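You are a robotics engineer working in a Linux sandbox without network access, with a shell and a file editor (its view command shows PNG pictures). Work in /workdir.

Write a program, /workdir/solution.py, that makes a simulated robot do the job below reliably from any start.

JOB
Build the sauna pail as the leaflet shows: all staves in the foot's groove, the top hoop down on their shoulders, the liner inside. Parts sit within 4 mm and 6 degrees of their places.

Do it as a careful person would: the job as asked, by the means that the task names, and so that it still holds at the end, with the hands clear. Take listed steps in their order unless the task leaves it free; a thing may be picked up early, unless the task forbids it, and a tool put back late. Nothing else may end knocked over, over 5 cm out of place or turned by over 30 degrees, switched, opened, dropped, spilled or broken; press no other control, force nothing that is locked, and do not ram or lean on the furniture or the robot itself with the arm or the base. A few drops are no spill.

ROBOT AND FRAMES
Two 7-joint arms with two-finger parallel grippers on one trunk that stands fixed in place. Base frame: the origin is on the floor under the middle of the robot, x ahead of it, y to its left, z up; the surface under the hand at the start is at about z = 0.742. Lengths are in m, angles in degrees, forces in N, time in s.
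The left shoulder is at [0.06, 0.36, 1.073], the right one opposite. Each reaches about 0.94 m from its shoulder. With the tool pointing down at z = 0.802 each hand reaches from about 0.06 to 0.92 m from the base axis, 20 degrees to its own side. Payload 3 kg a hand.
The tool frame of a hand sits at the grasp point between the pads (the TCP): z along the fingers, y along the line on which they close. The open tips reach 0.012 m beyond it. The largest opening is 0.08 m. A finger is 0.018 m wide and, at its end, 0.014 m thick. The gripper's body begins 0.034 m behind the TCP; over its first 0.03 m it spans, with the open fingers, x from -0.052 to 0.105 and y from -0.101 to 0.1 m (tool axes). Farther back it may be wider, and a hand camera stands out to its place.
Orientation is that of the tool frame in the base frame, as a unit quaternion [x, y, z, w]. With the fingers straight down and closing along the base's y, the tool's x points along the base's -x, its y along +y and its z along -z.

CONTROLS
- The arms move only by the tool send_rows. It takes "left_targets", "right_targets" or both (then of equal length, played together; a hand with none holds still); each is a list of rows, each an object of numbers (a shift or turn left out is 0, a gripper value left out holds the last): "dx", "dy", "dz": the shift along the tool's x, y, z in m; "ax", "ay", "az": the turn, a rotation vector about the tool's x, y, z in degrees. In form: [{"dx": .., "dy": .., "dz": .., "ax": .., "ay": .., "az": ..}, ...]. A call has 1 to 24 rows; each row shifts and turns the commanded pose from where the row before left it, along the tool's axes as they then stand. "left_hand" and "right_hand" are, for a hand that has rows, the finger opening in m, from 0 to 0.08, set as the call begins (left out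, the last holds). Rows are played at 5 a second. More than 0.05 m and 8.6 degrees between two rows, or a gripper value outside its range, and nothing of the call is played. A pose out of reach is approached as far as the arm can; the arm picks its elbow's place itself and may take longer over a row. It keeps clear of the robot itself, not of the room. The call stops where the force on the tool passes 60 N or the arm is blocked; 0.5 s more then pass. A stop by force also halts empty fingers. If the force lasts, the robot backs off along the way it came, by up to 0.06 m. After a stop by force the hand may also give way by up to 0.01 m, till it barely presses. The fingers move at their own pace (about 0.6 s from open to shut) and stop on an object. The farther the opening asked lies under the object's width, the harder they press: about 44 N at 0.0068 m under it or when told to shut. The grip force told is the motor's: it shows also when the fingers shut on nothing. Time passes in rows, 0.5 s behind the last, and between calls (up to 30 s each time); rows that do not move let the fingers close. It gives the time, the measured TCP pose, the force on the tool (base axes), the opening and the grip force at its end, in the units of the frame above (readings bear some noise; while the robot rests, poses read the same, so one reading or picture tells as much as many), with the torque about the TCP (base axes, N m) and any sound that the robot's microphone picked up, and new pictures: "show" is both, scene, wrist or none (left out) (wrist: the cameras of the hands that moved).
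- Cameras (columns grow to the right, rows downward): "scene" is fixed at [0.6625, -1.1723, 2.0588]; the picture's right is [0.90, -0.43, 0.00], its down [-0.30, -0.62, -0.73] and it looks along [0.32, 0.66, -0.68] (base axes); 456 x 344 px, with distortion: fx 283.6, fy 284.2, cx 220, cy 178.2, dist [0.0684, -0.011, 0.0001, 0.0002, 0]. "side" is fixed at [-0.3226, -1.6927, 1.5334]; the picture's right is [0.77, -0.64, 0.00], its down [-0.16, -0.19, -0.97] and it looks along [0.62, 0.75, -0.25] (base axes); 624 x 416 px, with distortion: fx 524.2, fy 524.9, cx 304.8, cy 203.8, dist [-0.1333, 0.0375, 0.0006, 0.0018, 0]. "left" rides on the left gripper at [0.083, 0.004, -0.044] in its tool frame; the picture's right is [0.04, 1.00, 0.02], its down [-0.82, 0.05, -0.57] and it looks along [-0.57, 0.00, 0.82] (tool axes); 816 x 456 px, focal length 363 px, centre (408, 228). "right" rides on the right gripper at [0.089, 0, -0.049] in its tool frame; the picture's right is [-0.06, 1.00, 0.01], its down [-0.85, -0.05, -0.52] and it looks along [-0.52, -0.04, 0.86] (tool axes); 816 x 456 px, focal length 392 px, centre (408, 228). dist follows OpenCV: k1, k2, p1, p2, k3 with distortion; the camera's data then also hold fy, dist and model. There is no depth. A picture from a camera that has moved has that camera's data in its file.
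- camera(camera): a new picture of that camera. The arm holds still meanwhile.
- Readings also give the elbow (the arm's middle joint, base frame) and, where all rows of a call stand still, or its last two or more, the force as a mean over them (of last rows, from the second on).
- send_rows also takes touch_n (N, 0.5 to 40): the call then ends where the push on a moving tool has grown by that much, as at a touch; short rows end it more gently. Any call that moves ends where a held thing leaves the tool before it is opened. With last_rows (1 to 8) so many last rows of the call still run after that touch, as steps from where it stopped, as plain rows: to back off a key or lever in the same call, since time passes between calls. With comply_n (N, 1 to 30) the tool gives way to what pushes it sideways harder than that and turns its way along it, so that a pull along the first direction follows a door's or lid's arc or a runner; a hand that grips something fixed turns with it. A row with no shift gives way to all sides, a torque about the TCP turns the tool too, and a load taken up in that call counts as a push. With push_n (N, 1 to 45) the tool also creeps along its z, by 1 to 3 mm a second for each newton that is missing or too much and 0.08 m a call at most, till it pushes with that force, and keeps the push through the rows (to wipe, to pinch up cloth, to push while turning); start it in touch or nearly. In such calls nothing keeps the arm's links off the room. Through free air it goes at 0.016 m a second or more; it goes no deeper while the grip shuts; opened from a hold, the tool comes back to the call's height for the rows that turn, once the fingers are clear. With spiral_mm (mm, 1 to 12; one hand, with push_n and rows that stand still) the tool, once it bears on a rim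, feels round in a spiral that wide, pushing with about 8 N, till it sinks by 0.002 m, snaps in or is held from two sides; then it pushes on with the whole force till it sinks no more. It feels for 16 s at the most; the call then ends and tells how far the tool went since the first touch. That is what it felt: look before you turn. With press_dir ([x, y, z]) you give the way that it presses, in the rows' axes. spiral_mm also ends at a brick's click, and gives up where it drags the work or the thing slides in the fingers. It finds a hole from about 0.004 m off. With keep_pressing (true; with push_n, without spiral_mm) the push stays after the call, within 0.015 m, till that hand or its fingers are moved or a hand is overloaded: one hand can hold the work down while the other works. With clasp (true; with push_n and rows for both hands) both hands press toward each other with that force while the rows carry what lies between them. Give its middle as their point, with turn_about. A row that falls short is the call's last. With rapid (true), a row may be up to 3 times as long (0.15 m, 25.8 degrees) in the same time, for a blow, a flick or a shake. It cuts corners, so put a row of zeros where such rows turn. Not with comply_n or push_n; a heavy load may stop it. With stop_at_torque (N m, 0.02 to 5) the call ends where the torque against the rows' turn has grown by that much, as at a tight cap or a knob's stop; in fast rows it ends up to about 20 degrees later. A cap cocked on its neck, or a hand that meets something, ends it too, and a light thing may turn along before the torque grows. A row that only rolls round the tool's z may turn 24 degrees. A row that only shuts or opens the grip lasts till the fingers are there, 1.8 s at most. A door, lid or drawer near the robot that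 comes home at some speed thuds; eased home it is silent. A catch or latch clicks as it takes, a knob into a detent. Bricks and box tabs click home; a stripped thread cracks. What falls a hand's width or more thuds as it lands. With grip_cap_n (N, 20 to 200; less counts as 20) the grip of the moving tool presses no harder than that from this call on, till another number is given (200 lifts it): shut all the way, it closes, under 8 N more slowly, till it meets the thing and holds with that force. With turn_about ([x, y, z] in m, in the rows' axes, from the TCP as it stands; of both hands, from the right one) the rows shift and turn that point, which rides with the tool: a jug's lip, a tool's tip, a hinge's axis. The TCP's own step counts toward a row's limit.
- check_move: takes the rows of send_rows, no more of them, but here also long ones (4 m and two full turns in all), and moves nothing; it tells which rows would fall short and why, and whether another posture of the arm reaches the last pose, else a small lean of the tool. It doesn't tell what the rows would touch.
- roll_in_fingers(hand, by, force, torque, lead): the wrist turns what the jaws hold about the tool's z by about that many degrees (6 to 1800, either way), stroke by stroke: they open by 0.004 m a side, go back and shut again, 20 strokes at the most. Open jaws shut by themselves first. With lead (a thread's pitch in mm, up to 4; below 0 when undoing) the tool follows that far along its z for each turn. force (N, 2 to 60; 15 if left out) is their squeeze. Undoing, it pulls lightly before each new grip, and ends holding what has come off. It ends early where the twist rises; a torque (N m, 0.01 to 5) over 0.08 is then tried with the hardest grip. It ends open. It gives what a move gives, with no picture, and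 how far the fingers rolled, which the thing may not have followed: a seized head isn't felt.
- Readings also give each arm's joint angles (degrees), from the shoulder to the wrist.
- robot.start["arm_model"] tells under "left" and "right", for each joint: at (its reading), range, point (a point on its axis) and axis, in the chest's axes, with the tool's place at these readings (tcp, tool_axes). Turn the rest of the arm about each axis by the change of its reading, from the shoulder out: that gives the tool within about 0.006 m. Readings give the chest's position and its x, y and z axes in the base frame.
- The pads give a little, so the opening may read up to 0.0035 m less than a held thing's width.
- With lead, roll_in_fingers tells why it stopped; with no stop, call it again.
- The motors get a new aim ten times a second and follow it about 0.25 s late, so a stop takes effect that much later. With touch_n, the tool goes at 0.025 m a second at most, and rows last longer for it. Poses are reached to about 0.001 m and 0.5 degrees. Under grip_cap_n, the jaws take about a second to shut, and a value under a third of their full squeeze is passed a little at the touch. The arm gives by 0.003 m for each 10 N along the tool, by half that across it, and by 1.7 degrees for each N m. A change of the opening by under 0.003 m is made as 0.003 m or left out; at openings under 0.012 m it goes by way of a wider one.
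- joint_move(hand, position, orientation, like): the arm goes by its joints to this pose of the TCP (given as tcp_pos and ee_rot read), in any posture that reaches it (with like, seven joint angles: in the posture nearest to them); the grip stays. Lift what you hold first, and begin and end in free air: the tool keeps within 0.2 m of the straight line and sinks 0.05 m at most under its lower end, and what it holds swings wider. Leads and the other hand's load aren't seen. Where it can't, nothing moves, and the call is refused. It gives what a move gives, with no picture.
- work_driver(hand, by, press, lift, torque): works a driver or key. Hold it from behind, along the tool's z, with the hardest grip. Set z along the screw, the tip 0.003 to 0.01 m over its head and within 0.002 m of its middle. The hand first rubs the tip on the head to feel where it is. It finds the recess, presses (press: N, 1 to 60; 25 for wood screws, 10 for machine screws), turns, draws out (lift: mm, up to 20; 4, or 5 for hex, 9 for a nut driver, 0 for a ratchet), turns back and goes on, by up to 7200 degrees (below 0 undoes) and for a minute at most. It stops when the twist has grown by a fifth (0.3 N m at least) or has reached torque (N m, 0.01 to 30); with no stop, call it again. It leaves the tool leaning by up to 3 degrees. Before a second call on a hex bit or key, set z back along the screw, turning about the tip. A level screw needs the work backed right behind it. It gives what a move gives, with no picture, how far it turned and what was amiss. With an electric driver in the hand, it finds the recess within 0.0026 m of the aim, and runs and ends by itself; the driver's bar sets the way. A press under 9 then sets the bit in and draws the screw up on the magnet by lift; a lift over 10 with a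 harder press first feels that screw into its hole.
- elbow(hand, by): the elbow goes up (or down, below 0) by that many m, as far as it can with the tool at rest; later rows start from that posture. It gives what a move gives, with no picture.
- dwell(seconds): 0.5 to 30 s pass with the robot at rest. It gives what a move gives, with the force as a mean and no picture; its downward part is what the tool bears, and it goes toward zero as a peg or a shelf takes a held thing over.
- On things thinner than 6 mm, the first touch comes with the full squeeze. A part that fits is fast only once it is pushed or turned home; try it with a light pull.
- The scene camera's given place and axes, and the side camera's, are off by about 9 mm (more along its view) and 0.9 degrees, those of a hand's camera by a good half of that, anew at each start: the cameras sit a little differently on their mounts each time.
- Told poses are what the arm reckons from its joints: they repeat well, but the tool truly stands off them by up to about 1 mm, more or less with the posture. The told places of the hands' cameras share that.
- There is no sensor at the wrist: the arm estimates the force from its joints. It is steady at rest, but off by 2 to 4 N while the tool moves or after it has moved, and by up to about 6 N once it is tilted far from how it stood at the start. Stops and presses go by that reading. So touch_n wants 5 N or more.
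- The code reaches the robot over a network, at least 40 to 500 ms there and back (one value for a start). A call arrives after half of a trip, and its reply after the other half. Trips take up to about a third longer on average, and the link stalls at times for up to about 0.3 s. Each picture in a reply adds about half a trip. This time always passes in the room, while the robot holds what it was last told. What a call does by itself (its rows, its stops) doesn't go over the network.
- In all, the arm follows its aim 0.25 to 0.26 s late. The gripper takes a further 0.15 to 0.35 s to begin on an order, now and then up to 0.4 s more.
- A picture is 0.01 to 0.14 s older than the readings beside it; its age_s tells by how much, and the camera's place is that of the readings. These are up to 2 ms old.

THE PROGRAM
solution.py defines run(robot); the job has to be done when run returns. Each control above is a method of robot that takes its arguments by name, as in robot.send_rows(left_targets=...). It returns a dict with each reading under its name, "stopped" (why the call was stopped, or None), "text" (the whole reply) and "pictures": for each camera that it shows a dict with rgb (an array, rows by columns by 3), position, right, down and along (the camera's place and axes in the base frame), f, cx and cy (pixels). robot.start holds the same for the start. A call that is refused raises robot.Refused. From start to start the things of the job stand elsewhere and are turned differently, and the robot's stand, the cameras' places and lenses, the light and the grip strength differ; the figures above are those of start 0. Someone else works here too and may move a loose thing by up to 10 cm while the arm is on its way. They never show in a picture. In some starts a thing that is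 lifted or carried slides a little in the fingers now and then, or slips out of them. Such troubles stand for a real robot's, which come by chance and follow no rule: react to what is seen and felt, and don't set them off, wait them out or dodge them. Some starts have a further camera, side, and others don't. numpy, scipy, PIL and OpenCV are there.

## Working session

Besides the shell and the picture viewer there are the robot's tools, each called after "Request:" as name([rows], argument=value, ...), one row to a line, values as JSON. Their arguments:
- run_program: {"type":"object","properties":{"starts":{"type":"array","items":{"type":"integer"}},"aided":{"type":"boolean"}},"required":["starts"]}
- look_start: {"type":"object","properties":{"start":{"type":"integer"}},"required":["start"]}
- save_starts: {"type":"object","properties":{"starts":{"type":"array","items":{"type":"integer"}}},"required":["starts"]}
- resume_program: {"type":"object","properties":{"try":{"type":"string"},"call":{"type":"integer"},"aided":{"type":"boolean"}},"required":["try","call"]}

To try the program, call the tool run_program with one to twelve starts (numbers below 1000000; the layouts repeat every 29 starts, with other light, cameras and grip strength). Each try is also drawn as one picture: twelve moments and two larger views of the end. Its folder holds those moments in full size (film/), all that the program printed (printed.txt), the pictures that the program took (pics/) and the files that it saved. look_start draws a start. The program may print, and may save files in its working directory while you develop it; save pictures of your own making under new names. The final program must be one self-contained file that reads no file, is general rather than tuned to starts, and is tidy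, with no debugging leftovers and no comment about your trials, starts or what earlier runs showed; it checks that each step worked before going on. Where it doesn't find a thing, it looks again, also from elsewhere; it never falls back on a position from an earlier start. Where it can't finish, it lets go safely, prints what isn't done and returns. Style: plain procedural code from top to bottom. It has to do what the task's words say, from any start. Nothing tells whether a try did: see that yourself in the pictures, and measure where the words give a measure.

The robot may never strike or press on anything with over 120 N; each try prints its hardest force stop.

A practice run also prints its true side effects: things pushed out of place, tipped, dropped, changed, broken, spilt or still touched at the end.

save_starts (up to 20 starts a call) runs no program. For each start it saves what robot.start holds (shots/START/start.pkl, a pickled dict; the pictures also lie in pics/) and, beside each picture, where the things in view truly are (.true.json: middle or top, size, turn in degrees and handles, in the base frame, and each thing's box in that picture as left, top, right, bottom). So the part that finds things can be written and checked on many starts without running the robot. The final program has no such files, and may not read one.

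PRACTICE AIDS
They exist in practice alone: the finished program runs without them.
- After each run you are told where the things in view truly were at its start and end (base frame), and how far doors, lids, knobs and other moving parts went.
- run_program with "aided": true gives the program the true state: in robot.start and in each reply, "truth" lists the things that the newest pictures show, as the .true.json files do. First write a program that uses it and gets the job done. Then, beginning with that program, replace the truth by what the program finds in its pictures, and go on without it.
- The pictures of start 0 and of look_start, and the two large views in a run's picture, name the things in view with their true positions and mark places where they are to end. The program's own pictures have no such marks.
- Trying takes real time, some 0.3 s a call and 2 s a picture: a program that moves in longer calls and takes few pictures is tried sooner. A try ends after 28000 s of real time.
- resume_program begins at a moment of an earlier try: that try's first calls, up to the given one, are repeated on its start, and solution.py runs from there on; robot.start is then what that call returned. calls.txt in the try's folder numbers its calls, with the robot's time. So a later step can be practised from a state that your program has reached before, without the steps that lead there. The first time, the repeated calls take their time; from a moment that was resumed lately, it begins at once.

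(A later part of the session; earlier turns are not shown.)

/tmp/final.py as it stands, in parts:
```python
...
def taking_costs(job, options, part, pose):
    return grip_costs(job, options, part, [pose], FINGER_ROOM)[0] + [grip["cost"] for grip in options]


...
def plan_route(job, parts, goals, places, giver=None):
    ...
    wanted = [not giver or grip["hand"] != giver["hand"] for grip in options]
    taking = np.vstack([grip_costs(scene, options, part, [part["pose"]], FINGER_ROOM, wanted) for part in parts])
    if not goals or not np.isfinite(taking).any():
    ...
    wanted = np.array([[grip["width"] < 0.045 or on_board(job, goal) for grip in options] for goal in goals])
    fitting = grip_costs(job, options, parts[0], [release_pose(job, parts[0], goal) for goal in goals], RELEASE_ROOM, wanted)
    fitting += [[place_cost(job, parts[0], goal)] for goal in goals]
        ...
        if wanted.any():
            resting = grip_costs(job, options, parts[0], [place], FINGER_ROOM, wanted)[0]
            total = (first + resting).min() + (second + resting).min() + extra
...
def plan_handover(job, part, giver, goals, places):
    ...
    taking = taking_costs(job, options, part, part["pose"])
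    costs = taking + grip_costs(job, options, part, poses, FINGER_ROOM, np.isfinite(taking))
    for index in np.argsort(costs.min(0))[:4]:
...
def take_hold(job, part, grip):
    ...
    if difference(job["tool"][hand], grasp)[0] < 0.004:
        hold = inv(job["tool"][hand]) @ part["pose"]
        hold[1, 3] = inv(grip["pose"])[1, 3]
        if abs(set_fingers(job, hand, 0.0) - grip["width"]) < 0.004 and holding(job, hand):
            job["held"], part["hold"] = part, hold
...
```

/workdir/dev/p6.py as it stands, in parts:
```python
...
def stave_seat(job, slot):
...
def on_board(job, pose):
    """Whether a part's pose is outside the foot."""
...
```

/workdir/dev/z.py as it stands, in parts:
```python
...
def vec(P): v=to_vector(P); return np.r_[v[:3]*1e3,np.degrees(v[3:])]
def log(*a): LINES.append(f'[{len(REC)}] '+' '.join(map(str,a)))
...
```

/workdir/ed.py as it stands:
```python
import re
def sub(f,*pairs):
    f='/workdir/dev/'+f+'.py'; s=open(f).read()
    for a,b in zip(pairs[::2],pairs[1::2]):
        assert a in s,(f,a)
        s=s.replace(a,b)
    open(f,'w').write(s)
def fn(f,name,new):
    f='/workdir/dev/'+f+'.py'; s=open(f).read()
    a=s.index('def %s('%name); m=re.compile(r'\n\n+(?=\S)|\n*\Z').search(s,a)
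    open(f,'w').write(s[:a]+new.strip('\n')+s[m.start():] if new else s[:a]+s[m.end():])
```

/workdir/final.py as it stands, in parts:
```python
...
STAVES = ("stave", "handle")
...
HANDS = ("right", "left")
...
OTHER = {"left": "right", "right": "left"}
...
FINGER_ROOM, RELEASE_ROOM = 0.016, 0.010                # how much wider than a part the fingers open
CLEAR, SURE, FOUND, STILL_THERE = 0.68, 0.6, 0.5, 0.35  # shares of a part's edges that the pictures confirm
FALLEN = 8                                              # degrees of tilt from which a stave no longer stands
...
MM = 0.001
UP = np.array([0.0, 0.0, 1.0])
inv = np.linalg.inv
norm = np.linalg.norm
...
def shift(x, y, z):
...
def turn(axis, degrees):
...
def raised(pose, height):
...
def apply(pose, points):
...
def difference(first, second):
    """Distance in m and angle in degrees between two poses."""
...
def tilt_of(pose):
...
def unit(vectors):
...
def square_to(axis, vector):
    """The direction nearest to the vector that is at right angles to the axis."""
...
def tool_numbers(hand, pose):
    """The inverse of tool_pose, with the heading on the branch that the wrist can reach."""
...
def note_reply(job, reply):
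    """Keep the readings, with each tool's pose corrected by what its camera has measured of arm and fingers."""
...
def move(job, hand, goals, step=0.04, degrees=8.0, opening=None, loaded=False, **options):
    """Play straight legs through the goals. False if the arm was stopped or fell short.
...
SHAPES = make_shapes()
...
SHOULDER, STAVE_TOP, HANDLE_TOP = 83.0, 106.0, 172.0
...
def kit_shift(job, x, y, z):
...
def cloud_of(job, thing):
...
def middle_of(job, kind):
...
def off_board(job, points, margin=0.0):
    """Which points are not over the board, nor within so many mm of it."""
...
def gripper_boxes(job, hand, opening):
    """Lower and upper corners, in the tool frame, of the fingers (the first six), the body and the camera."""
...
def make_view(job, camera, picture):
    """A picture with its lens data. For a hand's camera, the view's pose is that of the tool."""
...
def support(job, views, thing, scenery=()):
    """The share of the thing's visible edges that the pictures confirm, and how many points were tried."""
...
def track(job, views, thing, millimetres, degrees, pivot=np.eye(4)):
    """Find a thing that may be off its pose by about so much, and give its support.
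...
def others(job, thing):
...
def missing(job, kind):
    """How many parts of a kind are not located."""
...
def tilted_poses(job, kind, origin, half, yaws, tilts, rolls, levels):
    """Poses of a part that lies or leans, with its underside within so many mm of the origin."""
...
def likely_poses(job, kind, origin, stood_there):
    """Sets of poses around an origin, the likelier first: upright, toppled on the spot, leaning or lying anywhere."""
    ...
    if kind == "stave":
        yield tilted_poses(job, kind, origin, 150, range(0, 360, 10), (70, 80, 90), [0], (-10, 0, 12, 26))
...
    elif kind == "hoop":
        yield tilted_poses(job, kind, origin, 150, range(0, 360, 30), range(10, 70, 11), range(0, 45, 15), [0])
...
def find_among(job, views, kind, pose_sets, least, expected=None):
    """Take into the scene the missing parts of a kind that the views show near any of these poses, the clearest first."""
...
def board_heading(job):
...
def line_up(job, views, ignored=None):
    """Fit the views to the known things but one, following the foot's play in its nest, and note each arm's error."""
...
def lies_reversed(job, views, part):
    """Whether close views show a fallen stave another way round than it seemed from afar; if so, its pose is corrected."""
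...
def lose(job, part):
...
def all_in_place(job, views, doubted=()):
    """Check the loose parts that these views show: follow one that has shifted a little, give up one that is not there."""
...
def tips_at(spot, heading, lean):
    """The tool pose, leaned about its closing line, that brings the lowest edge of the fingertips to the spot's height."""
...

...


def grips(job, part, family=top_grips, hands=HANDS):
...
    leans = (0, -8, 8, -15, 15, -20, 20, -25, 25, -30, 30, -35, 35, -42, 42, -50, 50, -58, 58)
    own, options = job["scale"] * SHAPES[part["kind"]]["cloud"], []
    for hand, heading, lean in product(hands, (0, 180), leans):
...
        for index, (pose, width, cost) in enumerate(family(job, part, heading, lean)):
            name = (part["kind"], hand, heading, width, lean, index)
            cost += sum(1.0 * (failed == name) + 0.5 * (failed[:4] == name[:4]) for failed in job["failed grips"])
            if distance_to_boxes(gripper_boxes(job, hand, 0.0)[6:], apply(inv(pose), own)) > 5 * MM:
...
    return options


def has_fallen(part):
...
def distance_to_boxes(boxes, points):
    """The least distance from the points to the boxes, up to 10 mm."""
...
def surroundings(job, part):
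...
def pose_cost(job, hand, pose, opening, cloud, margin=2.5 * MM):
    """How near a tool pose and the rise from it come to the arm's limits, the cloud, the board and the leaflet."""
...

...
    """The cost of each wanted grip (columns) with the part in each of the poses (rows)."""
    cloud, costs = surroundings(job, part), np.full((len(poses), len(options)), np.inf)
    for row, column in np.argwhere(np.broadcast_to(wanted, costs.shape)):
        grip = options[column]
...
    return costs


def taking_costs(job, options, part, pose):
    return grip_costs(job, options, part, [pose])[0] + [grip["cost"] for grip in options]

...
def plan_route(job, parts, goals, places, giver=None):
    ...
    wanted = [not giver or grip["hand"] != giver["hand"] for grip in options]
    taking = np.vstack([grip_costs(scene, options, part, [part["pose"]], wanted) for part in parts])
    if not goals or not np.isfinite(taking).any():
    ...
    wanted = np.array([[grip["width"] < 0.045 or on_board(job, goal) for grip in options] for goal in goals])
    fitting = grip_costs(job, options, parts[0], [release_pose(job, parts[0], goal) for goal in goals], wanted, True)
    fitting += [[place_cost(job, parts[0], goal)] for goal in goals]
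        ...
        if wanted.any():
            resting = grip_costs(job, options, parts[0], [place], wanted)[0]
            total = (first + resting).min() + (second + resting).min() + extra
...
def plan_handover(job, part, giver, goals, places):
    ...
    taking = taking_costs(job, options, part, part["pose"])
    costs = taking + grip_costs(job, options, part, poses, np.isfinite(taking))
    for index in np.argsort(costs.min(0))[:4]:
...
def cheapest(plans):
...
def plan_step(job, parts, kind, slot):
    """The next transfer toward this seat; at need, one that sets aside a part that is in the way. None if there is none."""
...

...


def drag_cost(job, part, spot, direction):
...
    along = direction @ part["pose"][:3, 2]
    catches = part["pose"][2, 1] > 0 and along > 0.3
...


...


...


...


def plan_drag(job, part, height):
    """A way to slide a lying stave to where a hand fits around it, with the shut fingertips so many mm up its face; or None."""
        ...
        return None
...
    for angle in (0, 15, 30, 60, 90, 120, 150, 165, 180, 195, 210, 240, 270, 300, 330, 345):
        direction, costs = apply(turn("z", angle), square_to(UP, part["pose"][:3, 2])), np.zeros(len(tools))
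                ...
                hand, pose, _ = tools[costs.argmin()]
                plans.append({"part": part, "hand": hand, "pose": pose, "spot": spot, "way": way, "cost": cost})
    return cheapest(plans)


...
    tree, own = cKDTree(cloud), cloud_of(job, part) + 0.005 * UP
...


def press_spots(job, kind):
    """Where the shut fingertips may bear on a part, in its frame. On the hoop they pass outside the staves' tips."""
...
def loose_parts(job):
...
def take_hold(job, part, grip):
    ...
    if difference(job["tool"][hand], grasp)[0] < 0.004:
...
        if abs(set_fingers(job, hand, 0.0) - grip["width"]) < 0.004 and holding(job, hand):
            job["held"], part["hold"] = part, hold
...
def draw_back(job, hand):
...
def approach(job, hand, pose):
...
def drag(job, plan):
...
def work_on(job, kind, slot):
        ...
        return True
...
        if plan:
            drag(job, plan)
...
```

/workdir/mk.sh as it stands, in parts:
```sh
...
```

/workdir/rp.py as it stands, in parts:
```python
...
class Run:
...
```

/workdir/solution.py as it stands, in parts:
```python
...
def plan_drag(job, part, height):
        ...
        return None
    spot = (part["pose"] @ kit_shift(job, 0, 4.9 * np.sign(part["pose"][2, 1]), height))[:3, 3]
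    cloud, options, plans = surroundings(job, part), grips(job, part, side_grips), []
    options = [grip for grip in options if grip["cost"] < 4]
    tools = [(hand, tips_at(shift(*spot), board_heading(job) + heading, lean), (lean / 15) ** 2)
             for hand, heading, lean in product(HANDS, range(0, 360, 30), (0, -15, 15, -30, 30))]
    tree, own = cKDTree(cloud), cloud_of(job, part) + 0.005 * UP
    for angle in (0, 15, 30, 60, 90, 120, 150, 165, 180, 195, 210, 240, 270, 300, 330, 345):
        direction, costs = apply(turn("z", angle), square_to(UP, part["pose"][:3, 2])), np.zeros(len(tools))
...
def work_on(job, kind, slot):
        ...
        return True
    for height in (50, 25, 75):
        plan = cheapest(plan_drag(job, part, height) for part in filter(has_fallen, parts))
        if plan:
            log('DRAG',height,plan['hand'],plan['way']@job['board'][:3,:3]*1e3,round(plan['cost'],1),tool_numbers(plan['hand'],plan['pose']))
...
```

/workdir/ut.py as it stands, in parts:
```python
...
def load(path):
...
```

View /workdir/m.png

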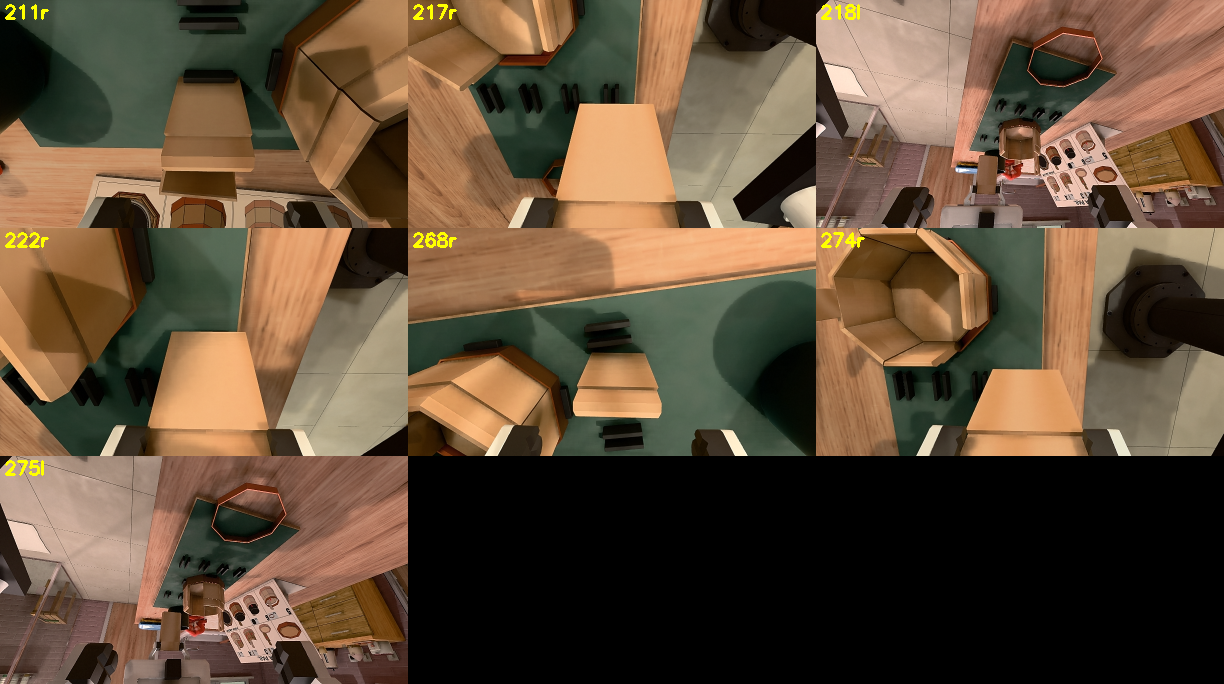

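```bash
cd /workdir && cat > e5.py <<'EOF'
from ed import *
sub('p45','''        yield tilted_poses(job, kind, origin, 150, range(0, 360, 10), (70, 80, 90), [0], (-10, 0, 12, 26))
''','''        yield tilted_poses(job, kind, origin, 150, range(0, 360, 10), (70, 80, 90), [0], (-10, 0, 12, 26))
        yield tilted_poses(job, kind, origin, 150, range(0, 180, 10), [90], range(18, 180, 18), (0, 8))
        yield tilted_poses(job, kind, origin, 150, range(0, 360, 10), range(10, 70, 10), [0], [0])
''')
fn('p6','grips','''
def cocked(pose, degrees):
    """A grip on the wall of hoop or liner with the fingers leaning inward, for more reach. Shutting, they tip the part up."""
    outward = np.sign(pose[:2, 1] @ pose[:2, 3])
    return pose @ shift(0, 0, 0.009) @ turn("x", outward * degrees) @ shift(0, 0, -0.009 - degrees / 20 * MM)


def grips(job, part, family=top_grips, hands=HANDS):
    """Ways to hold a part: the hand, the tool's pose in the part's frame as taken and as held, the width and a cost."""
    leans = (0, -8, 8, -15, 15, -20, 20, -25, 25, -30, 30, -35, 35, -42, 42, -50, 50, -58, 58)
    own, options = job["scale"] * SHAPES[part["kind"]]["cloud"], []
    for hand, heading, lean in product(hands, (0, 180), leans):
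        cocks = [0] if part["kind"] in STAVES or abs(lean) not in (0, 15, 30) else (0, 12, 20, 26)
        for index, (pose, width, cost) in enumerate(family(job, part, heading, lean)):
            name = (part["kind"], hand, heading, width, lean, index)
            cost += sum(1.0 * (failed == name) + 0.5 * (failed[:4] == name[:4]) for failed in job["failed grips"])
            if distance_to_boxes(gripper_boxes(job, hand, 0.0)[6:], apply(inv(pose), own)) > 5 * MM:
                options += [{"hand": hand, "pose": cocked(pose, cock), "held": pose, "width": width * MM * job["scale"],
                             "name": name, "cost": cost + cock / 2} for cock in cocks]
    return options
''')
fn('p6','grip_costs','''
def grip_costs(job, options, part, poses, wanted=True, releasing=False):
    """The cost of each wanted grip (columns) with the part in each of the poses (rows)."""
    cloud, costs = surroundings(job, part), np.full((len(poses), len(options)), np.inf)
    for row, column in np.argwhere(np.broadcast_to(wanted, costs.shape)):
        grip = options[column]
        pose, room = (grip["held"], RELEASE_ROOM) if releasing else (grip["pose"], FINGER_ROOM)
        costs[row, column] = pose_cost(job, grip["hand"], poses[row] @ pose, grip["width"] + room, cloud)
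    return costs
''')
sub('p6','[pose], FINGER_ROOM)[0]','[pose])[0]','[part["pose"]], FINGER_ROOM, wanted)','[part["pose"]], wanted)',
 'for goal in goals], RELEASE_ROOM, wanted)','for goal in goals], wanted, True)','[place], FINGER_ROOM, wanted)','[place], wanted)',
 'poses, FINGER_ROOM, np.isfinite(taking))','poses, np.isfinite(taking))')
sub('p7','''        hold = inv(job["tool"][hand]) @ part["pose"]
        hold[1, 3] = inv(grip["pose"])[1, 3]
''','''        hold = inv(grip["held"]) @ grip["pose"] @ inv(job["tool"][hand]) @ part["pose"]
        hold[1, 3] = inv(grip["held"])[1, 3]
''')
fn('p6','drag_cost','''
def in_vain(job, spot, direction):
    """The cost of pulling at a spot in a direction in which that was tried before."""
    count = sum(norm(spot - tried["spot"]) < 0.015 and direction @ unit(tried["way"]) > 0.9 for tried in job["drags"])
    return 8 * count if count < 2 else np.inf


def drag_cost(job, part, spot, direction):
    """A stave slides best lengthwise, unless its shoulder can catch on what it lies on."""
    along = direction @ part["pose"][:3, 2]
    catches = part["pose"][2, 1] > 0 and along > 0.3
    return 5 * np.sqrt(max(0, 1 - along ** 2)) + 4 * catches + in_vain(job, spot, direction)


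def on_edge(part):
    return abs(part["pose"][2, 0]) > 0.6


def upper_spot(job, part, height):
    """The point so many mm along a fallen stave on its upper face or edge."""
    across, through = np.sign(part["pose"][2, :2]) * ((28, 0) if on_edge(part) else (0, 4.9))
    return (part["pose"] @ kit_shift(job, across, through, height))[:3, 3]


def touches(job, spot):
    """Ways to put the shut fingertips on a spot: hand, pose and cost."""
    return [(hand, tips_at(shift(*spot), board_heading(job) + heading, lean), (lean / 15) ** 2)
            for hand, heading, lean in product(HANDS, range(0, 360, 30), (0, -15, 15, -30, 30, -42, 42))]
''')
sub('p6','''    spot = (part["pose"] @ kit_shift(job, 0, 4.9 * np.sign(part["pose"][2, 1]), height))[:3, 3]
    cloud, options, plans = surroundings(job, part), grips(job, part, side_grips), []
    options = [grip for grip in options if grip["cost"] < 4]
    tools = [(hand, tips_at(shift(*spot), board_heading(job) + heading, lean), (lean / 15) ** 2)
             for hand, heading, lean in product(HANDS, range(0, 360, 30), (0, -15, 15, -30, 30))]
    tree, own = cKDTree(cloud), cloud_of(job, part) + 0.005 * UP
''','''    spot, cloud, plans = upper_spot(job, part, height), surroundings(job, part), []
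    options = [grip for grip in grips(job, part, side_grips) if grip["cost"] < 4]
    tools, tree, own = touches(job, spot), cKDTree(cloud), cloud_of(job, part) + 0.005 * UP
''','''def press_spots(''','''def plan_nudge(job, part, height):
    """A short pull on a fallen stave away from what is around it, which tips it over if it rests on its edge; or None."""
    spot, cloud, plans = upper_spot(job, part, height), surroundings(job, part), []
    tools = [(hand, pose, cost + pose_cost(job, hand, pose, 0.0, cloud)) for hand, pose, cost in touches(job, spot)]
    tree, own = cKDTree(cloud), cloud_of(job, part) + 0.005 * UP
    for angle in range(0, 360, 30):
        way = 0.035 * apply(turn("z", angle), square_to(UP, part["pose"][:3, 2]))
        crowding = np.mean([np.exp(-tree.query(own + share * way)[0] / 0.01) for share in (0.3, 0.6, 1)])
        extra = 40 * crowding + in_vain(job, spot, unit(way)) + 10 * off_board(job, spot + way, -20)
        plans += [{"part": part, "hand": hand, "pose": pose, "spot": spot, "way": way,
                   "cost": cost + extra + pose_cost(job, hand, shift(*way) @ pose, 0.0, cloud)}
                  for hand, pose, cost in tools if cost < np.inf]
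    return cheapest(plan for plan in plans if plan["cost"] < np.inf)


def press_spots(''')
sub('p7','''    for height in (50, 25, 75):
        plan = cheapest(plan_drag(job, part, height) for part in filter(has_fallen, parts))
''','''    for planner, height in product((plan_drag, plan_nudge), (50, 25, 75)) if len(job["drags"]) < 20 else ():
        plan = cheapest(planner(job, part, height) for part in filter(has_fallen, parts))
''')
EOF
python3 e5.py && python3 fin.py final.py && grep -n "FINGER_ROOM\|RELEASE_ROOM" final.py | cut -c1-150
cat > t50.py <<'EOF'
from rp import *
import json,ut
R=Run('026_start36'); job=R.job(205); job['held']=None; note_reply(job,R.rec[203][2] if R.rec[203][0]!='camera' else R.rec[202][2])
def pview(job,run,n):
    f=glob.glob(f'runs/{run}/pics/{n:03d}_*.png')[0]; c=f.split('_')[-1][:-4]; p=json.load(open(f[:-3]+'json')); p['rgb']=cv2.imread(f)[...,::-1].copy()
    job['reply']={**job['reply'],c+'_gripper_width':0.08}
    v=make_view(job,c,p); v['rgb']=p['rgb']; v['tools'][c]=v['pose']; v['tools'][OTHER[c]]=shift(0,0,3); return v
if __name__=='__main__':
    st=min([p for p in loose_parts(job) if p['kind']=='stave'],key=lambda p:norm(p['pose'][:2,3]-(.784,-.061))); lose(job,st)
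    views=line_up(job,[pview(job,'025_start36',n) for n in (258,261,264,267)])
    t=time.time()
    find_among(job,views,'stave',likely_poses(job,'stave',job['board']@shift(.03,-.05,0)@turn('z',40),True),SURE)
    print(time.time()-t,missing(job,'stave')); p=job['things'][-1]; print(p.get('score'),vec(inv(job['board'])@p['pose']),apply(p['pose'],[0,0,.051])*1e3,p['pose'][2])
    grid([draw(job,v,[p],others(job,p),1) for v in views])
    t=time.time(); print(plan_step(job,[p],'stave',6) is not None,time.time()-t)
    for h in (50,25,75):
        pl=plan_nudge(job,p,h); print(pl and (pl['hand'],pl['cost'],pl['way']@job['board'][:3,:3]*1e3,tool_numbers(pl['hand'],pl['pose'])),time.time()-t)
EOF
python3 t50.py | grep -v cand | cut -c1-200
```

```text
undefined set()
1814 lines; longest 129 ; over 130: 0
20:FINGER_ROOM, RELEASE_ROOM = 0.016, 0.010                # how much wider than a part the fingers open
1244:        pose, room = (grip["held"], RELEASE_ROOM) if releasing else (grip["pose"], FINGER_ROOM)
1499:    travel(job, hand, drawn_back(grasp, 0.08), opening=grip["width"] + FINGER_ROOM)
1527:        set_fingers(job, hand, max(grip["width"], job["reply"][hand + "_gripper_width"]) + RELEASE_ROOM)
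1539:    set_fingers(job, grip["hand"], grip["width"] + FINGER_ROOM)
1594:    opening = job["reply"][hand + "_gripper_width"] + RELEASE_ROOM
LOST stave [133.89  12.09  -0.01   0.1    0.03   0.03]
views [ -0.1    0.24  -0.37  -0.07   0.06  -0.03   0.74 164.5 ] [  0.17  -0.14  -0.02  -0.03   0.09   0.01   0.64 158.  ] [ 0.06 -0.21 -0.04]
99.3045551776886 0
0.6073695158074068 [ 43.45 -67.36  24.36 -44.84  77.6   22.57] [729.92 -18.04 781.34] [-0.96 -0.27  0.02  0.78]
False 2.0533030033111572
None 2.3649375438690186
None 2.6733384132385254
None 2.9697275161743164
```

View /workdir/m.png

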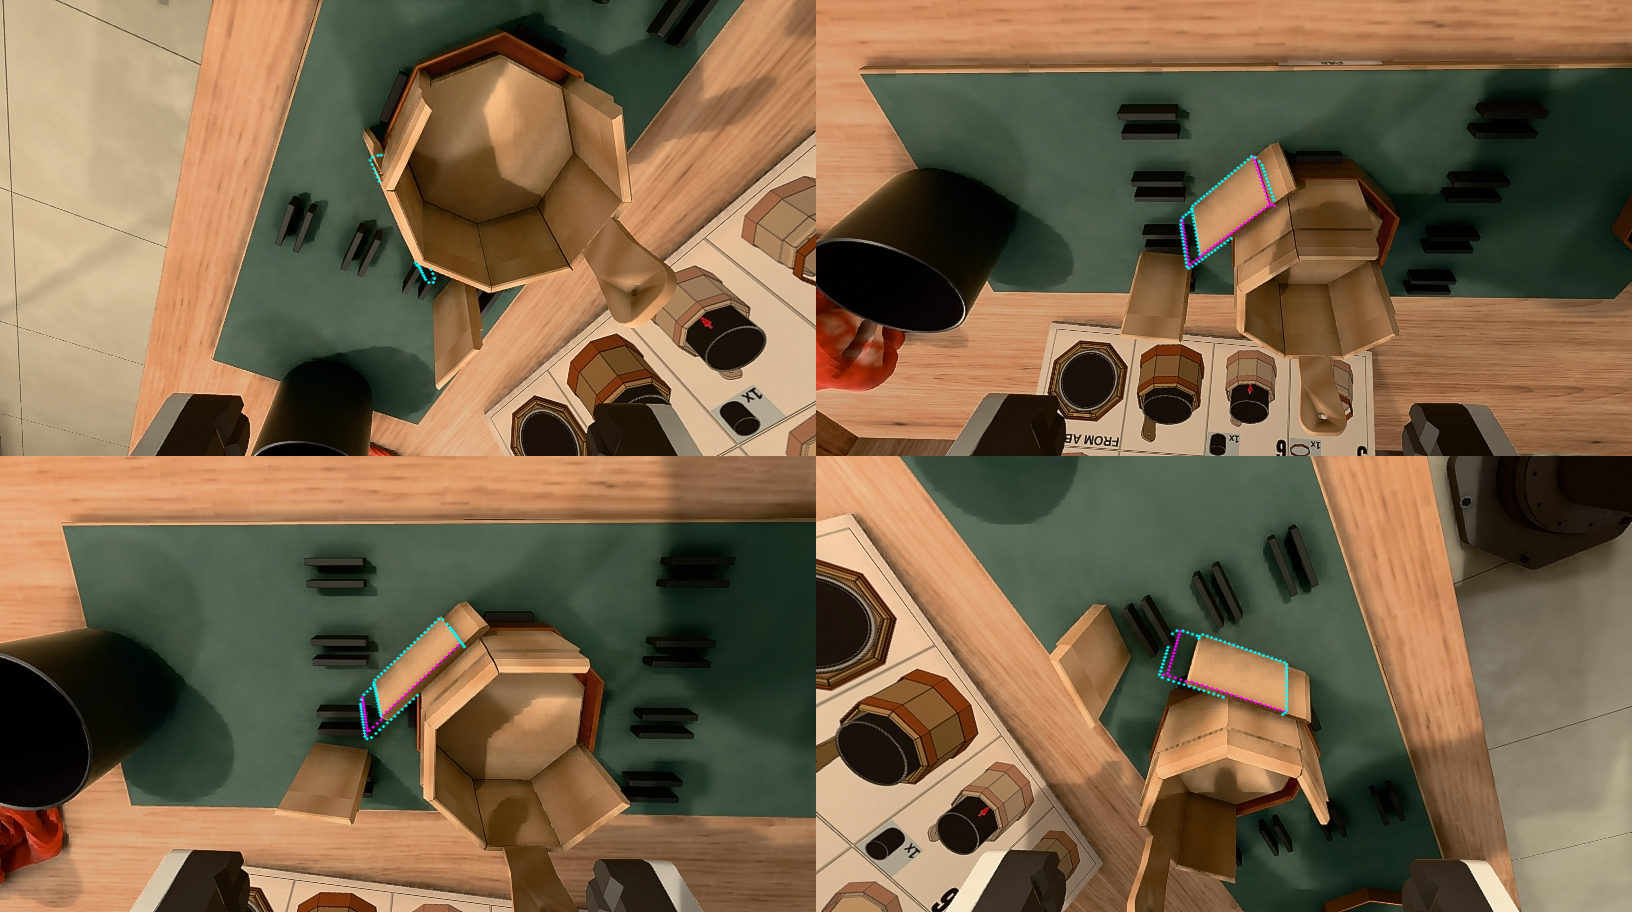

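```bash
cd /workdir && sed -n '/^def examine/,/^def candidates/p' dev/p45.py; sed -n '/^def drag/,/^def press_down/p;/^def work_on/,/^def build/p' dev/p7.py
```

```text
def examine(job, views, kind, pose):
    """The part that fits the views best near this pose, whichever way round it is, with its score."""
    middle = middle_of(job, kind)
    flips, room = [np.eye(4)], (3, 3) if tilt_of(pose) < FALLEN else (4, 4)
    if kind == "stave" and tilt_of(pose) < FALLEN:
        flips, room = [np.eye(4), turn("z", 180)], ((2.5, 2.5, 0.4), (0.15, 0.1, 4))
    elif kind == "stave":
        flips += [turn(axis, 180) for axis in "xyz"]
    trials = [{"kind": kind, "pose": pose @ middle @ flip @ inv(middle)} for flip in flips]
    for trial in trials:
        trial["score"] = track(job, views, trial, *room, middle) + (0.1 if kind == "liner" else 0.0)
        if kind == "stave" and missing(job, "handle"):
            trial["score"] += 0.3 * max(0, support(job, views, {**trial, "kind": "grip"}, job["things"])[0] - 0.35)
    log('cand',kind,vec(inv(job['board'])@pose),np.array([t['score'] for t in trials]))
    return max(trials, key=lambda trial: trial["score"])


def candidates(job, views, kind, pose_sets, expected):
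def drag(job, plan):
    """Slide a lying stave along the planned way, but only so far that the fingertips stay on it should it catch."""
    hand, part, way = plan["hand"], plan["part"], plan["way"] * min(1, 0.035 / norm(plan["way"]))
    views = approach(job, hand, plan["pose"])
    if all_in_place(job, views) and not lies_reversed(job, views, part):
        job["drags"].append(plan)
        move(job, hand, [raised(plan["pose"], -0.008)], step=0.002, touch_n=7, loaded=True)
        start = job["aim"][hand]
        move(job, hand, 3 * [start] + [shift(*way) @ start], step=0.004, push_n=9, touch_n=22, loaded=True)
        part["pose"] = shift(*(job["tool"][hand] - start)[:2, 3], 0) @ part["pose"]
        lose(job, part)
    draw_back(job, hand)


def press_down(job, part, seat):
def work_on(job, kind, slot):
    """Do the next thing toward filling this seat. False if there is no way to."""
    part = occupant(job, kind, slot)
    if part and part.get("presses", 0) < {"hoop": 12, "liner": 0}.get(kind, 3):
        mark(job,'press',None,None)
        press_down(job, part, nearest_seat(job, part, slot))
        log('misfit',mis(job,part,nearest_seat(job,part,slot)))
        return True
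    parts = [part] if part else [loose for loose in loose_parts(job) if loose["kind"] == kind]
    plan = plan_step(job, parts, kind, slot)
    mark(job,kind,slot,plan)
    if plan:
        transfer(job, plan)
        log('misfit',mis(job,plan['part'],plan['goal']))
        return True
    for planner, height in product((plan_drag, plan_nudge), (50, 25, 75)) if len(job["drags"]) < 20 else ():
        plan = cheapest(planner(job, part, height) for part in filter(has_fallen, parts))
        if plan:
            log('DRAG',height,plan['hand'],plan['way']@job['board'][:3,:3]*1e3,round(plan['cost'],1),tool_numbers(plan['hand'],plan['pose']))
            drag(job, plan)
            return True
    return False


def build(job):
```

```bash
cd /workdir && cat > e6.py <<'EOF'
from ed import *
fn('p45','examine','''
def best_flip(job, views, kind, pose, flips, room):
    """Track a part from this pose after each of the flips about its middle; the best result, with its score."""
    middle = middle_of(job, kind)
    trials = [{"kind": kind, "pose": pose @ middle @ flip @ inv(middle)} for flip in flips]
    for trial in trials:
        trial["score"] = track(job, views, trial, *room, middle) + (0.1 if kind == "liner" else 0.0)
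        if kind == "stave" and missing(job, "handle"):
            trial["score"] += 0.3 * max(0, support(job, views, {**trial, "kind": "grip"}, job["things"])[0] - 0.35)
    log('cand',kind,vec(inv(job['board'])@pose),np.array([t['score'] for t in trials]))
    return max(trials, key=lambda trial: trial["score"])


def examine(job, views, kind, pose):
    """The part that fits the views best near this pose, whichever way round it is.

    A fallen stave's shoulder can pass for its lower end, so it is also tried with those two exchanged.
    """
    if kind != "stave":
        return best_flip(job, views, kind, pose, [np.eye(4)], (3, 3) if tilt_of(pose) < FALLEN else (4, 4))
    if tilt_of(pose) < FALLEN:
        return best_flip(job, views, kind, pose, [np.eye(4), turn("z", 180)], ((2.5, 2.5, 0.4), (0.15, 0.1, 4)))
    parts = [best_flip(job, views, kind, pose, [np.eye(4)] + [turn(axis, 180) for axis in "xyz"], (4, 4))]
    if parts[0]["score"] > FOUND - 0.05:
        flips = [kit_shift(job, 0, 0, SHOULDER - STAVE_TOP) @ turn(axis, 180) for axis in "xy"]
        parts.append(best_flip(job, views, kind, parts[0]["pose"], flips, (2, 2)))
    return max(parts, key=lambda part: part["score"])
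''')
fn('p6','on_edge',''); fn('p6','upper_spot','')
sub('p6','''    spot, cloud, plans = upper_spot(job, part, height), surroundings(job, part), []
    options = [grip for grip in grips(job, part, side_grips) if grip["cost"] < 4]
    tools, tree, own = touches(job, spot), cKDTree(cloud), cloud_of(job, part) + 0.005 * UP
''','''    spot = (part["pose"] @ kit_shift(job, 0, 4.9 * np.sign(part["pose"][2, 1]), height))[:3, 3]
    options = [grip for grip in grips(job, part, side_grips) if grip["cost"] < 4]
    cloud, tools, plans = surroundings(job, part), touches(job, spot, (0, -15, 15, -30, 30)), []
    tree, own = cKDTree(cloud), cloud_of(job, part) + 0.005 * UP
''','def touches(job, spot):','def touches(job, spot, leans):','range(0, 360, 30), (0, -15, 15, -30, 30, -42, 42))]','range(0, 360, 30), leans)]',
'''"spot": spot, "way": way, "cost": cost})
    return cheapest(plans)
''','''"spot": spot, "way": way, "cost": cost})
    return cheapest(plans)
''')
fn('p6','plan_nudge','''
def plan_push(job, part):
    """A short shove with the side of the shut fingertips that moves a fallen stave toward more room; or None."""
    cloud, own, plans = surroundings(job, part), cloud_of(job, part), []
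    tree, middle, both = cKDTree(cloud), own.mean(0), np.vstack([cloud, own])
    for angle, aside in product(range(0, 360, 30), (0, -0.006, 0.006)):
        direction = apply(turn("z", angle), square_to(UP, part["pose"][:3, 2]))
        gaps = np.array([tree.query(own + 0.005 * UP + length * direction)[0] for length in (0, 0.01, 0.02, 0.035)])
        touching, line = (gaps < 2 * MM).sum(1), middle + aside * np.cross(UP, direction) - MM * UP
        behind = (line - own[norm(np.cross(own - line, direction), axis=1) < 0.008]) @ direction
        spot, way = line - (behind.max(initial=0) + 0.022) * direction, 0.05 * direction
        extra = 40 * np.exp(-gaps / 0.01).mean() + in_vain(job, spot, direction) + 10 * off_board(job, middle + way, -20)
        if touching.max() > touching[0] + 10:
            continue
        for hand, pose, cost in touches(job, spot, (0, -20, 20, -35, 35, -45, 45)):
            pose = shift(*-0.012 * pose[:2, 2], 0) @ pose
            cost += extra + pose_cost(job, hand, pose, 0.0, both)
            for share in (0.3, 0.6, 1) if cost < np.inf else ():
                cost += pose_cost(job, hand, shift(*share * way) @ pose, 0.0, cloud) / 3
            if cost < np.inf:
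                plans.append({"part": part, "hand": hand, "pose": pose, "spot": spot, "way": way, "cost": cost})
    return cheapest(plans)
''')
sub('p7','''def press_down(job''','''def push(job, plan):
    """Lower the shut fingertips behind a fallen stave and shove it gently along the planned way."""
    hand, part = plan["hand"], plan["part"]
    views = approach(job, hand, raised(plan["pose"], 0.04))
    if all_in_place(job, views) and not lies_reversed(job, views, part):
        job["drags"].append(plan)
        move(job, hand, [plan["pose"], shift(*plan["way"]) @ plan["pose"]], step=0.004, touch_n=9)
        part["pose"] = shift(*0.7 * (job["tool"][hand] - plan["pose"])[:2, 3], 0) @ part["pose"]
        lose(job, part)
    draw_back(job, hand)


def press_down(job''','''    for planner, height in product((plan_drag, plan_nudge), (50, 25, 75)) if len(job["drags"]) < 20 else ():
        plan = cheapest(planner(job, part, height) for part in filter(has_fallen, parts))
        if plan:
            log('DRAG',height,plan['hand'],plan['way']@job['board'][:3,:3]*1e3,round(plan['cost'],1),tool_numbers(plan['hand'],plan['pose']))
            drag(job, plan)
            return True
    return False
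''','''    return len(job["drags"]) < 20 and work_free(job, list(filter(has_fallen, parts)))
''','''def work_on(job''','''def work_free(job, staves):
    """Slide or shove one of these fallen staves toward where a hand fits around it. False if there is no way to."""
    for height in (50, 25, 75):
        plan = cheapest(plan_drag(job, part, height) for part in staves)
        if plan:
            log('DRAG',height,plan['hand'],plan['way']@job['board'][:3,:3]*1e3,round(plan['cost'],1),tool_numbers(plan['hand'],plan['pose']))
            drag(job, plan)
            return True
    plan = cheapest(plan_push(job, part) for part in staves)
    if plan:
        log('DRAG PUSH',plan['hand'],plan['way']@job['board'][:3,:3]*1e3,round(plan['cost'],1),tool_numbers(plan['hand'],plan['pose']))
        push(job, plan)
    return plan is not None


def work_on(job''')
s=open('t50.py').read(); s=s[:s.index('    for h in (50')]+'''    pickle.dump({k:v for k,v in job.items()},open('/tmp/j36.pkl','wb'))
    pl=plan_push(job,p); print(pl and (pl['hand'],pl['cost'],pl['way']@job['board'][:3,:3]*1e3,tool_numbers(pl['hand'],pl['pose'])),time.time()-t)
'''
s=s.replace('draw(job,v,[p],others(job,p),1)','draw(job,v,[p],others(job,p),1,(p["pose"][:3,3],400,300))').replace('for v in views])','for v in views],4)')
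open('t50.py','w').write(s)
EOF
python3 e6.py && python3 fin.py final.py && python3 t50.py | grep -v -E 'cand.*\[(0\.[0-4][0-9]? *)+\]$' | cut -c1-200
```

```text
undefined set()
1844 lines; longest 129 ; over 130: 0
LOST stave [133.89  12.09  -0.01   0.1    0.03   0.03]
views [ -0.1    0.24  -0.37  -0.07   0.06  -0.03   0.74 164.5 ] [  0.17  -0.14  -0.02  -0.03   0.09   0.01   0.64 158.  ] [ 0.06 -0.21 -0.04]
cand stave [ 69.75 120.42  25.95 -96.98  20.61 -73.68] [0.5  0.52 0.44 0.54]
cand stave [ 63.74 133.29  37.19  28.1  103.44  41.5 ] [0.53 0.52]
cand stave [ 54.92 153.66  25.95 -96.16  38.85 -87.95] [0.55 0.5  0.49 0.5 ]
cand stave [  55.57  156.75   30.47 -102.18   35.89  -94.92] [0.51 0.53]
cand stave [ -10.44 -196.89   25.42  -15.81   87.32  -15.11] [0.5  0.46]
cand stave [  42.86  -65.32   28.05 -102.67  -56.91 -115.23] [0.45 0.48 0.49 0.61]
cand stave [ 43.45 -67.36  24.36 -44.84  77.6   22.57] [0.6  0.86]
70.21415424346924 0
0.8637433164438414 [100.57 -11.62  25.92  23.46 -90.9   46.81] [711.05  -6.37 781.54] [ 0.96 -0.27 -0.01  0.78]
False 2.5686635971069336
('left', 22.703917937445325, array([35.59, 35.11, -0.  ]), array([   0.64,    0.02,    0.8 , -136.78,   30.81,  -32.8 ])) 8.181167125701904
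```

View /workdir/m.png

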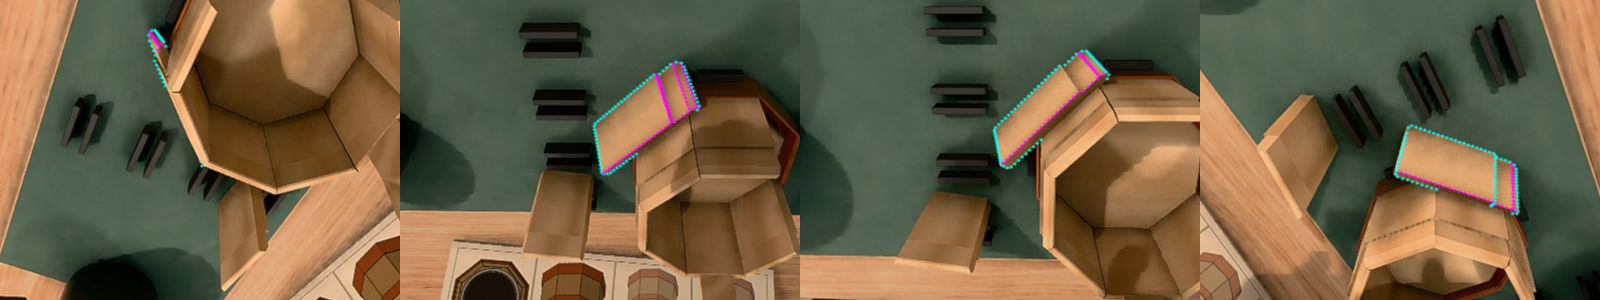

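```bash
cd /workdir && cat > e7.py <<'EOF'
from ed import *
sub('p6','''        touching, line = (gaps < 2 * MM).sum(1), middle + aside * np.cross(UP, direction) - MM * UP
''','''        if (gaps[1:, own @ direction > (own @ direction).max() - 0.015] < 3 * MM).sum() > 3:
            continue
        line = middle + aside * np.cross(UP, direction) - MM * UP
''','''        if touching.max() > touching[0] + 10:
            continue
''','')
EOF
python3 e7.py; cat > t51.py <<'EOF'
from rp import *
job=pickle.load(open('/tmp/j36.pkl','rb')); p=job['things'][-1]
for k in range(2):
    t=time.time(); pl=plan_push(job,p); print(pl and (pl['hand'],pl['cost'],pl['way']@job['board'][:3,:3]*1e3,tool_numbers(pl['hand'],pl['pose'])),time.time()-t)
    for q in loose_parts(job):
        if q['kind']=='stave' and q is not p: q['pose']=stave_seat(job,6)
R=Run('026_start42'); job=R.job(325); job['held']=None; job['failed grips']=[]
h=[q for q in job['things'] if q['kind']=='hoop'][0]
for x,y in ((.926,.219),(.931,.235),(.95,.2),(.96,.25)):
  for yaw in (-72,-57,-42):
    h['pose']=shift(x,y,.751)@turn('z',30)@turn('y',5)@turn('z',yaw-30); t=time.time()
    pl=plan_step(job,[h],'hoop',None); print(x,y,yaw,pl and (pl['grip']['name'],round(pl['cost'],1),on_board(job,pl['goal']),round(difference(pl['grip']['pose'],pl['grip']['held'])[1])),round(time.time()-t,1))
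EOF
python3 t51.py
```

```text
('left', 28.252937947428354, array([-35.59, -35.11,   0.  ]), array([   0.76,   -0.06,    0.8 , -136.78,   30.81,  -32.8 ])) 4.601254940032959
('right', 19.884695309252304, array([-35.59, -35.11,   0.  ]), array([  0.77,  -0.06,   0.8 , 103.22,  34.07,   8.  ])) 4.643721342086792
0.926 0.219 -72 (('hoop', 'left', 180, 2.2, -15, 4), 10.9, False, 12) 3.2
0.926 0.219 -57 (('hoop', 'left', 0, 2.2, -15, 2), 10.3, False, 12) 3.2
0.926 0.219 -42 (('hoop', 'left', 0, 2.2, -15, 2), 10.6, False, 12) 3.3
0.931 0.235 -72 (('hoop', 'left', 180, 2.2, -15, 4), 12.2, False, 20) 3.3
0.931 0.235 -57 (('hoop', 'left', 180, 2.2, -15, 4), 12.2, False, 20) 3.3
0.931 0.235 -42 (('hoop', 'left', 180, 2.2, -15, 3), 12.2, False, 20) 3.3
0.95 0.2 -72 (('hoop', 'left', 180, 2.2, -15, 4), 16.0, False, 26) 3.2
0.95 0.2 -57 (('hoop', 'left', 180, 2.2, 15, 3), 16.1, False, 26) 3.2
0.95 0.2 -42 (('hoop', 'left', 180, 2.2, -15, 3), 16.6, False, 26) 3.2
0.96 0.25 -72 (('hoop', 'left', 0, 2.2, 30, 4), 22.2, False, 26) 3.2
0.96 0.25 -57 None 0.3
0.96 0.25 -42 None 0.3
```

```bash
cd /workdir && python3 - <<'EOF'
import glob
pics=sorted(int(f.split('/')[-1].split('_')[0]) for f in glob.glob('runs/025_start42/pics/*.png') if '/000_' not in f)
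cams=[l for l in open('runs/025_start42/calls.txt') if 'camera' in l]
print(cams[pics.index(341)], cams[pics.index(346)])
EOF
grep "=====" runs/026_start42/log.txt | tail -6 | cut -c1-80
cat > rs2.py <<'EOF'
# python3 rs2.py RUN:MARK:TIME:kind[:x:y] ...: states chosen by the start's time, with one part lost
from rp import *
import base64,zlib
S={}
for a in sys.argv[1:]:
    run,n,t,kind,*xy=a.split(':'); job=Run(run).job(int(n))
    if kind:
        lose(job,min([p for p in loose_parts(job) if p['kind']==kind],key=lambda p:norm(p['pose'][:2,3]-list(map(float,xy or (0,0))))))
    S[float(t)]=base64.b85encode(zlib.compress(pickle.dumps(job)))
open('/tmp/resume.py','w').write('''ALL=%r
_run2=run
def run(robot):
    global RESUME
    RESUME=ALL[min(ALL,key=lambda t:abs(t-robot.start['time_s']))]; _run2(robot)
'''%S)
os.system('sh mk.sh /tmp/resume.py')
EOF
```

```text
303 529.9 s camera
 308 536.5 s camera

[257] ===== stave 5 right w 10 cost 0.0  [ -58. -122.   90.] [  0.64  -0.08   0.
[284] ===== inspect
[296] ===== hoop None left w 2 cost 1.9  [-336.   79.   24.] [   0.79    0.22   
[313] ===== search
[325] ===== hoop None left w 2 cost 1.9  [-340.   83.   25.] [ 0.83  0.26  0.77 
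[333] ===== search
```

```bash
cd /workdir && python3 rs2.py 026_start36:205:446.7:stave:.784:-.061 026_start42:296:529.9:hoop
```

```text
LOST stave [133.89  12.09  -0.01   0.1    0.03   0.03]
LOST hoop [-336.15   78.85   -3.29   -5.01   -3.97   24.37]
```

Request:
resume_program(try="025_start42", call=303, aided=true)

```text
start 42: the program ran to its end; ended at 789 s after 146 calls; force stops 0; side effects: none; picture: runs/027_start42/film.png
truly, at the start (base frame, m): long handle stave middle [0.716, -0.004, 0.84], turned 87.0 degrees; pail stave middle [0.84, -0.01, 0.808], turned 87.0 degrees; pail stave middle [0.765, -0.278, 0.808], turned -93.0 degrees; pail stave middle [0.68, -0.264, 0.808], turned 78.0 degrees; pail stave middle [0.618, -0.27, 0.808], turned 106.0 degrees; pail stave middle [0.655, -0.001, 0.808], turned 87.0 degrees; pail stave middle [0.827, -0.281, 0.808], turned 87.0 degrees; pail stave middle [0.778, -0.007, 0.808], turned -93.0 degrees; copper top hoop middle [0.855, 0.19, 0.762], turned -68.0 degrees; black pail liner middle [0.738, -0.443, 0.806], turned -73.0 degrees; pail foot middle [0.759, -0.142, 0.771], turned -93.0 degrees; pail work board middle [0.741, -0.141, 0.76], turned -93.0 degrees; folded blue t-shirt middle [0.647, -0.842, 0.777], turned -91.0 degrees
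truly, at the end (base frame, m): long handle stave middle [0.824, -0.146, 0.844], turned 87.0 degrees; pail stave middle [0.716, -0.095, 0.812], turned -138.0 degrees; pail stave middle [0.696, -0.139, 0.812], turned -92.0 degrees; pail stave middle [0.757, -0.206, 0.812], turned -3.0 degrees; pail stave middle [0.713, -0.185, 0.812], turned -48.0 degrees; pail stave middle [0.803, -0.19, 0.812], turned 42.0 degrees; pail stave middle [0.763, -0.077, 0.812], turned 178.0 degrees; pail stave middle [0.807, -0.098, 0.812], turned 133.0 degrees; copper top hoop middle [0.761, -0.142, 0.85], turned -92.0 degrees; black pail liner middle [0.759, -0.141, 0.833], turned -170.0 degrees; folded blue t-shirt middle [0.647, -0.842, 0.777], turned -91.0 degrees; folded yellow t-shirt middle [0.657, -0.838, 0.756], turned -94.0 degrees
The pail is built.
```

Request:
resume_program(try="025_start36", call=220, aided=true)

```text
start 36: the program ran to its end; ended at 859 s after 152 calls; force stops 0; side effects: none; picture: runs/028_start36/film.png
truly, at the start (base frame, m): long handle stave middle [0.584, 0.184, 0.838], turned -78.0 degrees; pail stave middle [0.664, 0.186, 0.806], turned 103.0 degrees; pail stave middle [0.784, -0.061, 0.806], turned -77.0 degrees; pail stave middle [0.725, -0.075, 0.806], turned 103.0 degrees; pail stave middle [0.671, -0.111, 0.806], turned 103.0 degrees; pail stave middle [0.818, -0.059, 0.806], turned 95.0 degrees; pail stave middle [0.783, 0.214, 0.806], turned 103.0 degrees; pail stave middle [0.724, 0.2, 0.806], turned -77.0 degrees; copper top hoop middle [0.629, 0.396, 0.764], turned -156.0 degrees; black pail liner middle [0.807, -0.264, 0.805], turned -95.0 degrees
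truly, at the end (base frame, m): long handle stave middle [0.804, 0.082, 0.841], turned 103.0 degrees; pail stave middle [0.776, 0.121, 0.81], turned 148.0 degrees; pail stave middle [0.711, -0.007, 0.781], turned 58.0 degrees; pail stave middle [0.757, 0.005, 0.81], turned 13.0 degrees; pail stave middle [0.796, 0.034, 0.81], turned 58.0 degrees; pail stave middle [0.727, 0.129, 0.81], turned -167.0 degrees; pail stave middle [0.68, 0.053, 0.81], turned -77.0 degrees; pail stave middle [0.71, 0.013, 0.81], turned -32.0 degrees; copper top hoop middle [0.629, 0.396, 0.764], turned -156.0 degrees; black pail liner middle [0.807, -0.264, 0.805], turned -95.0 degrees
Not fitted: stave in slot 5, hoop, liner
```

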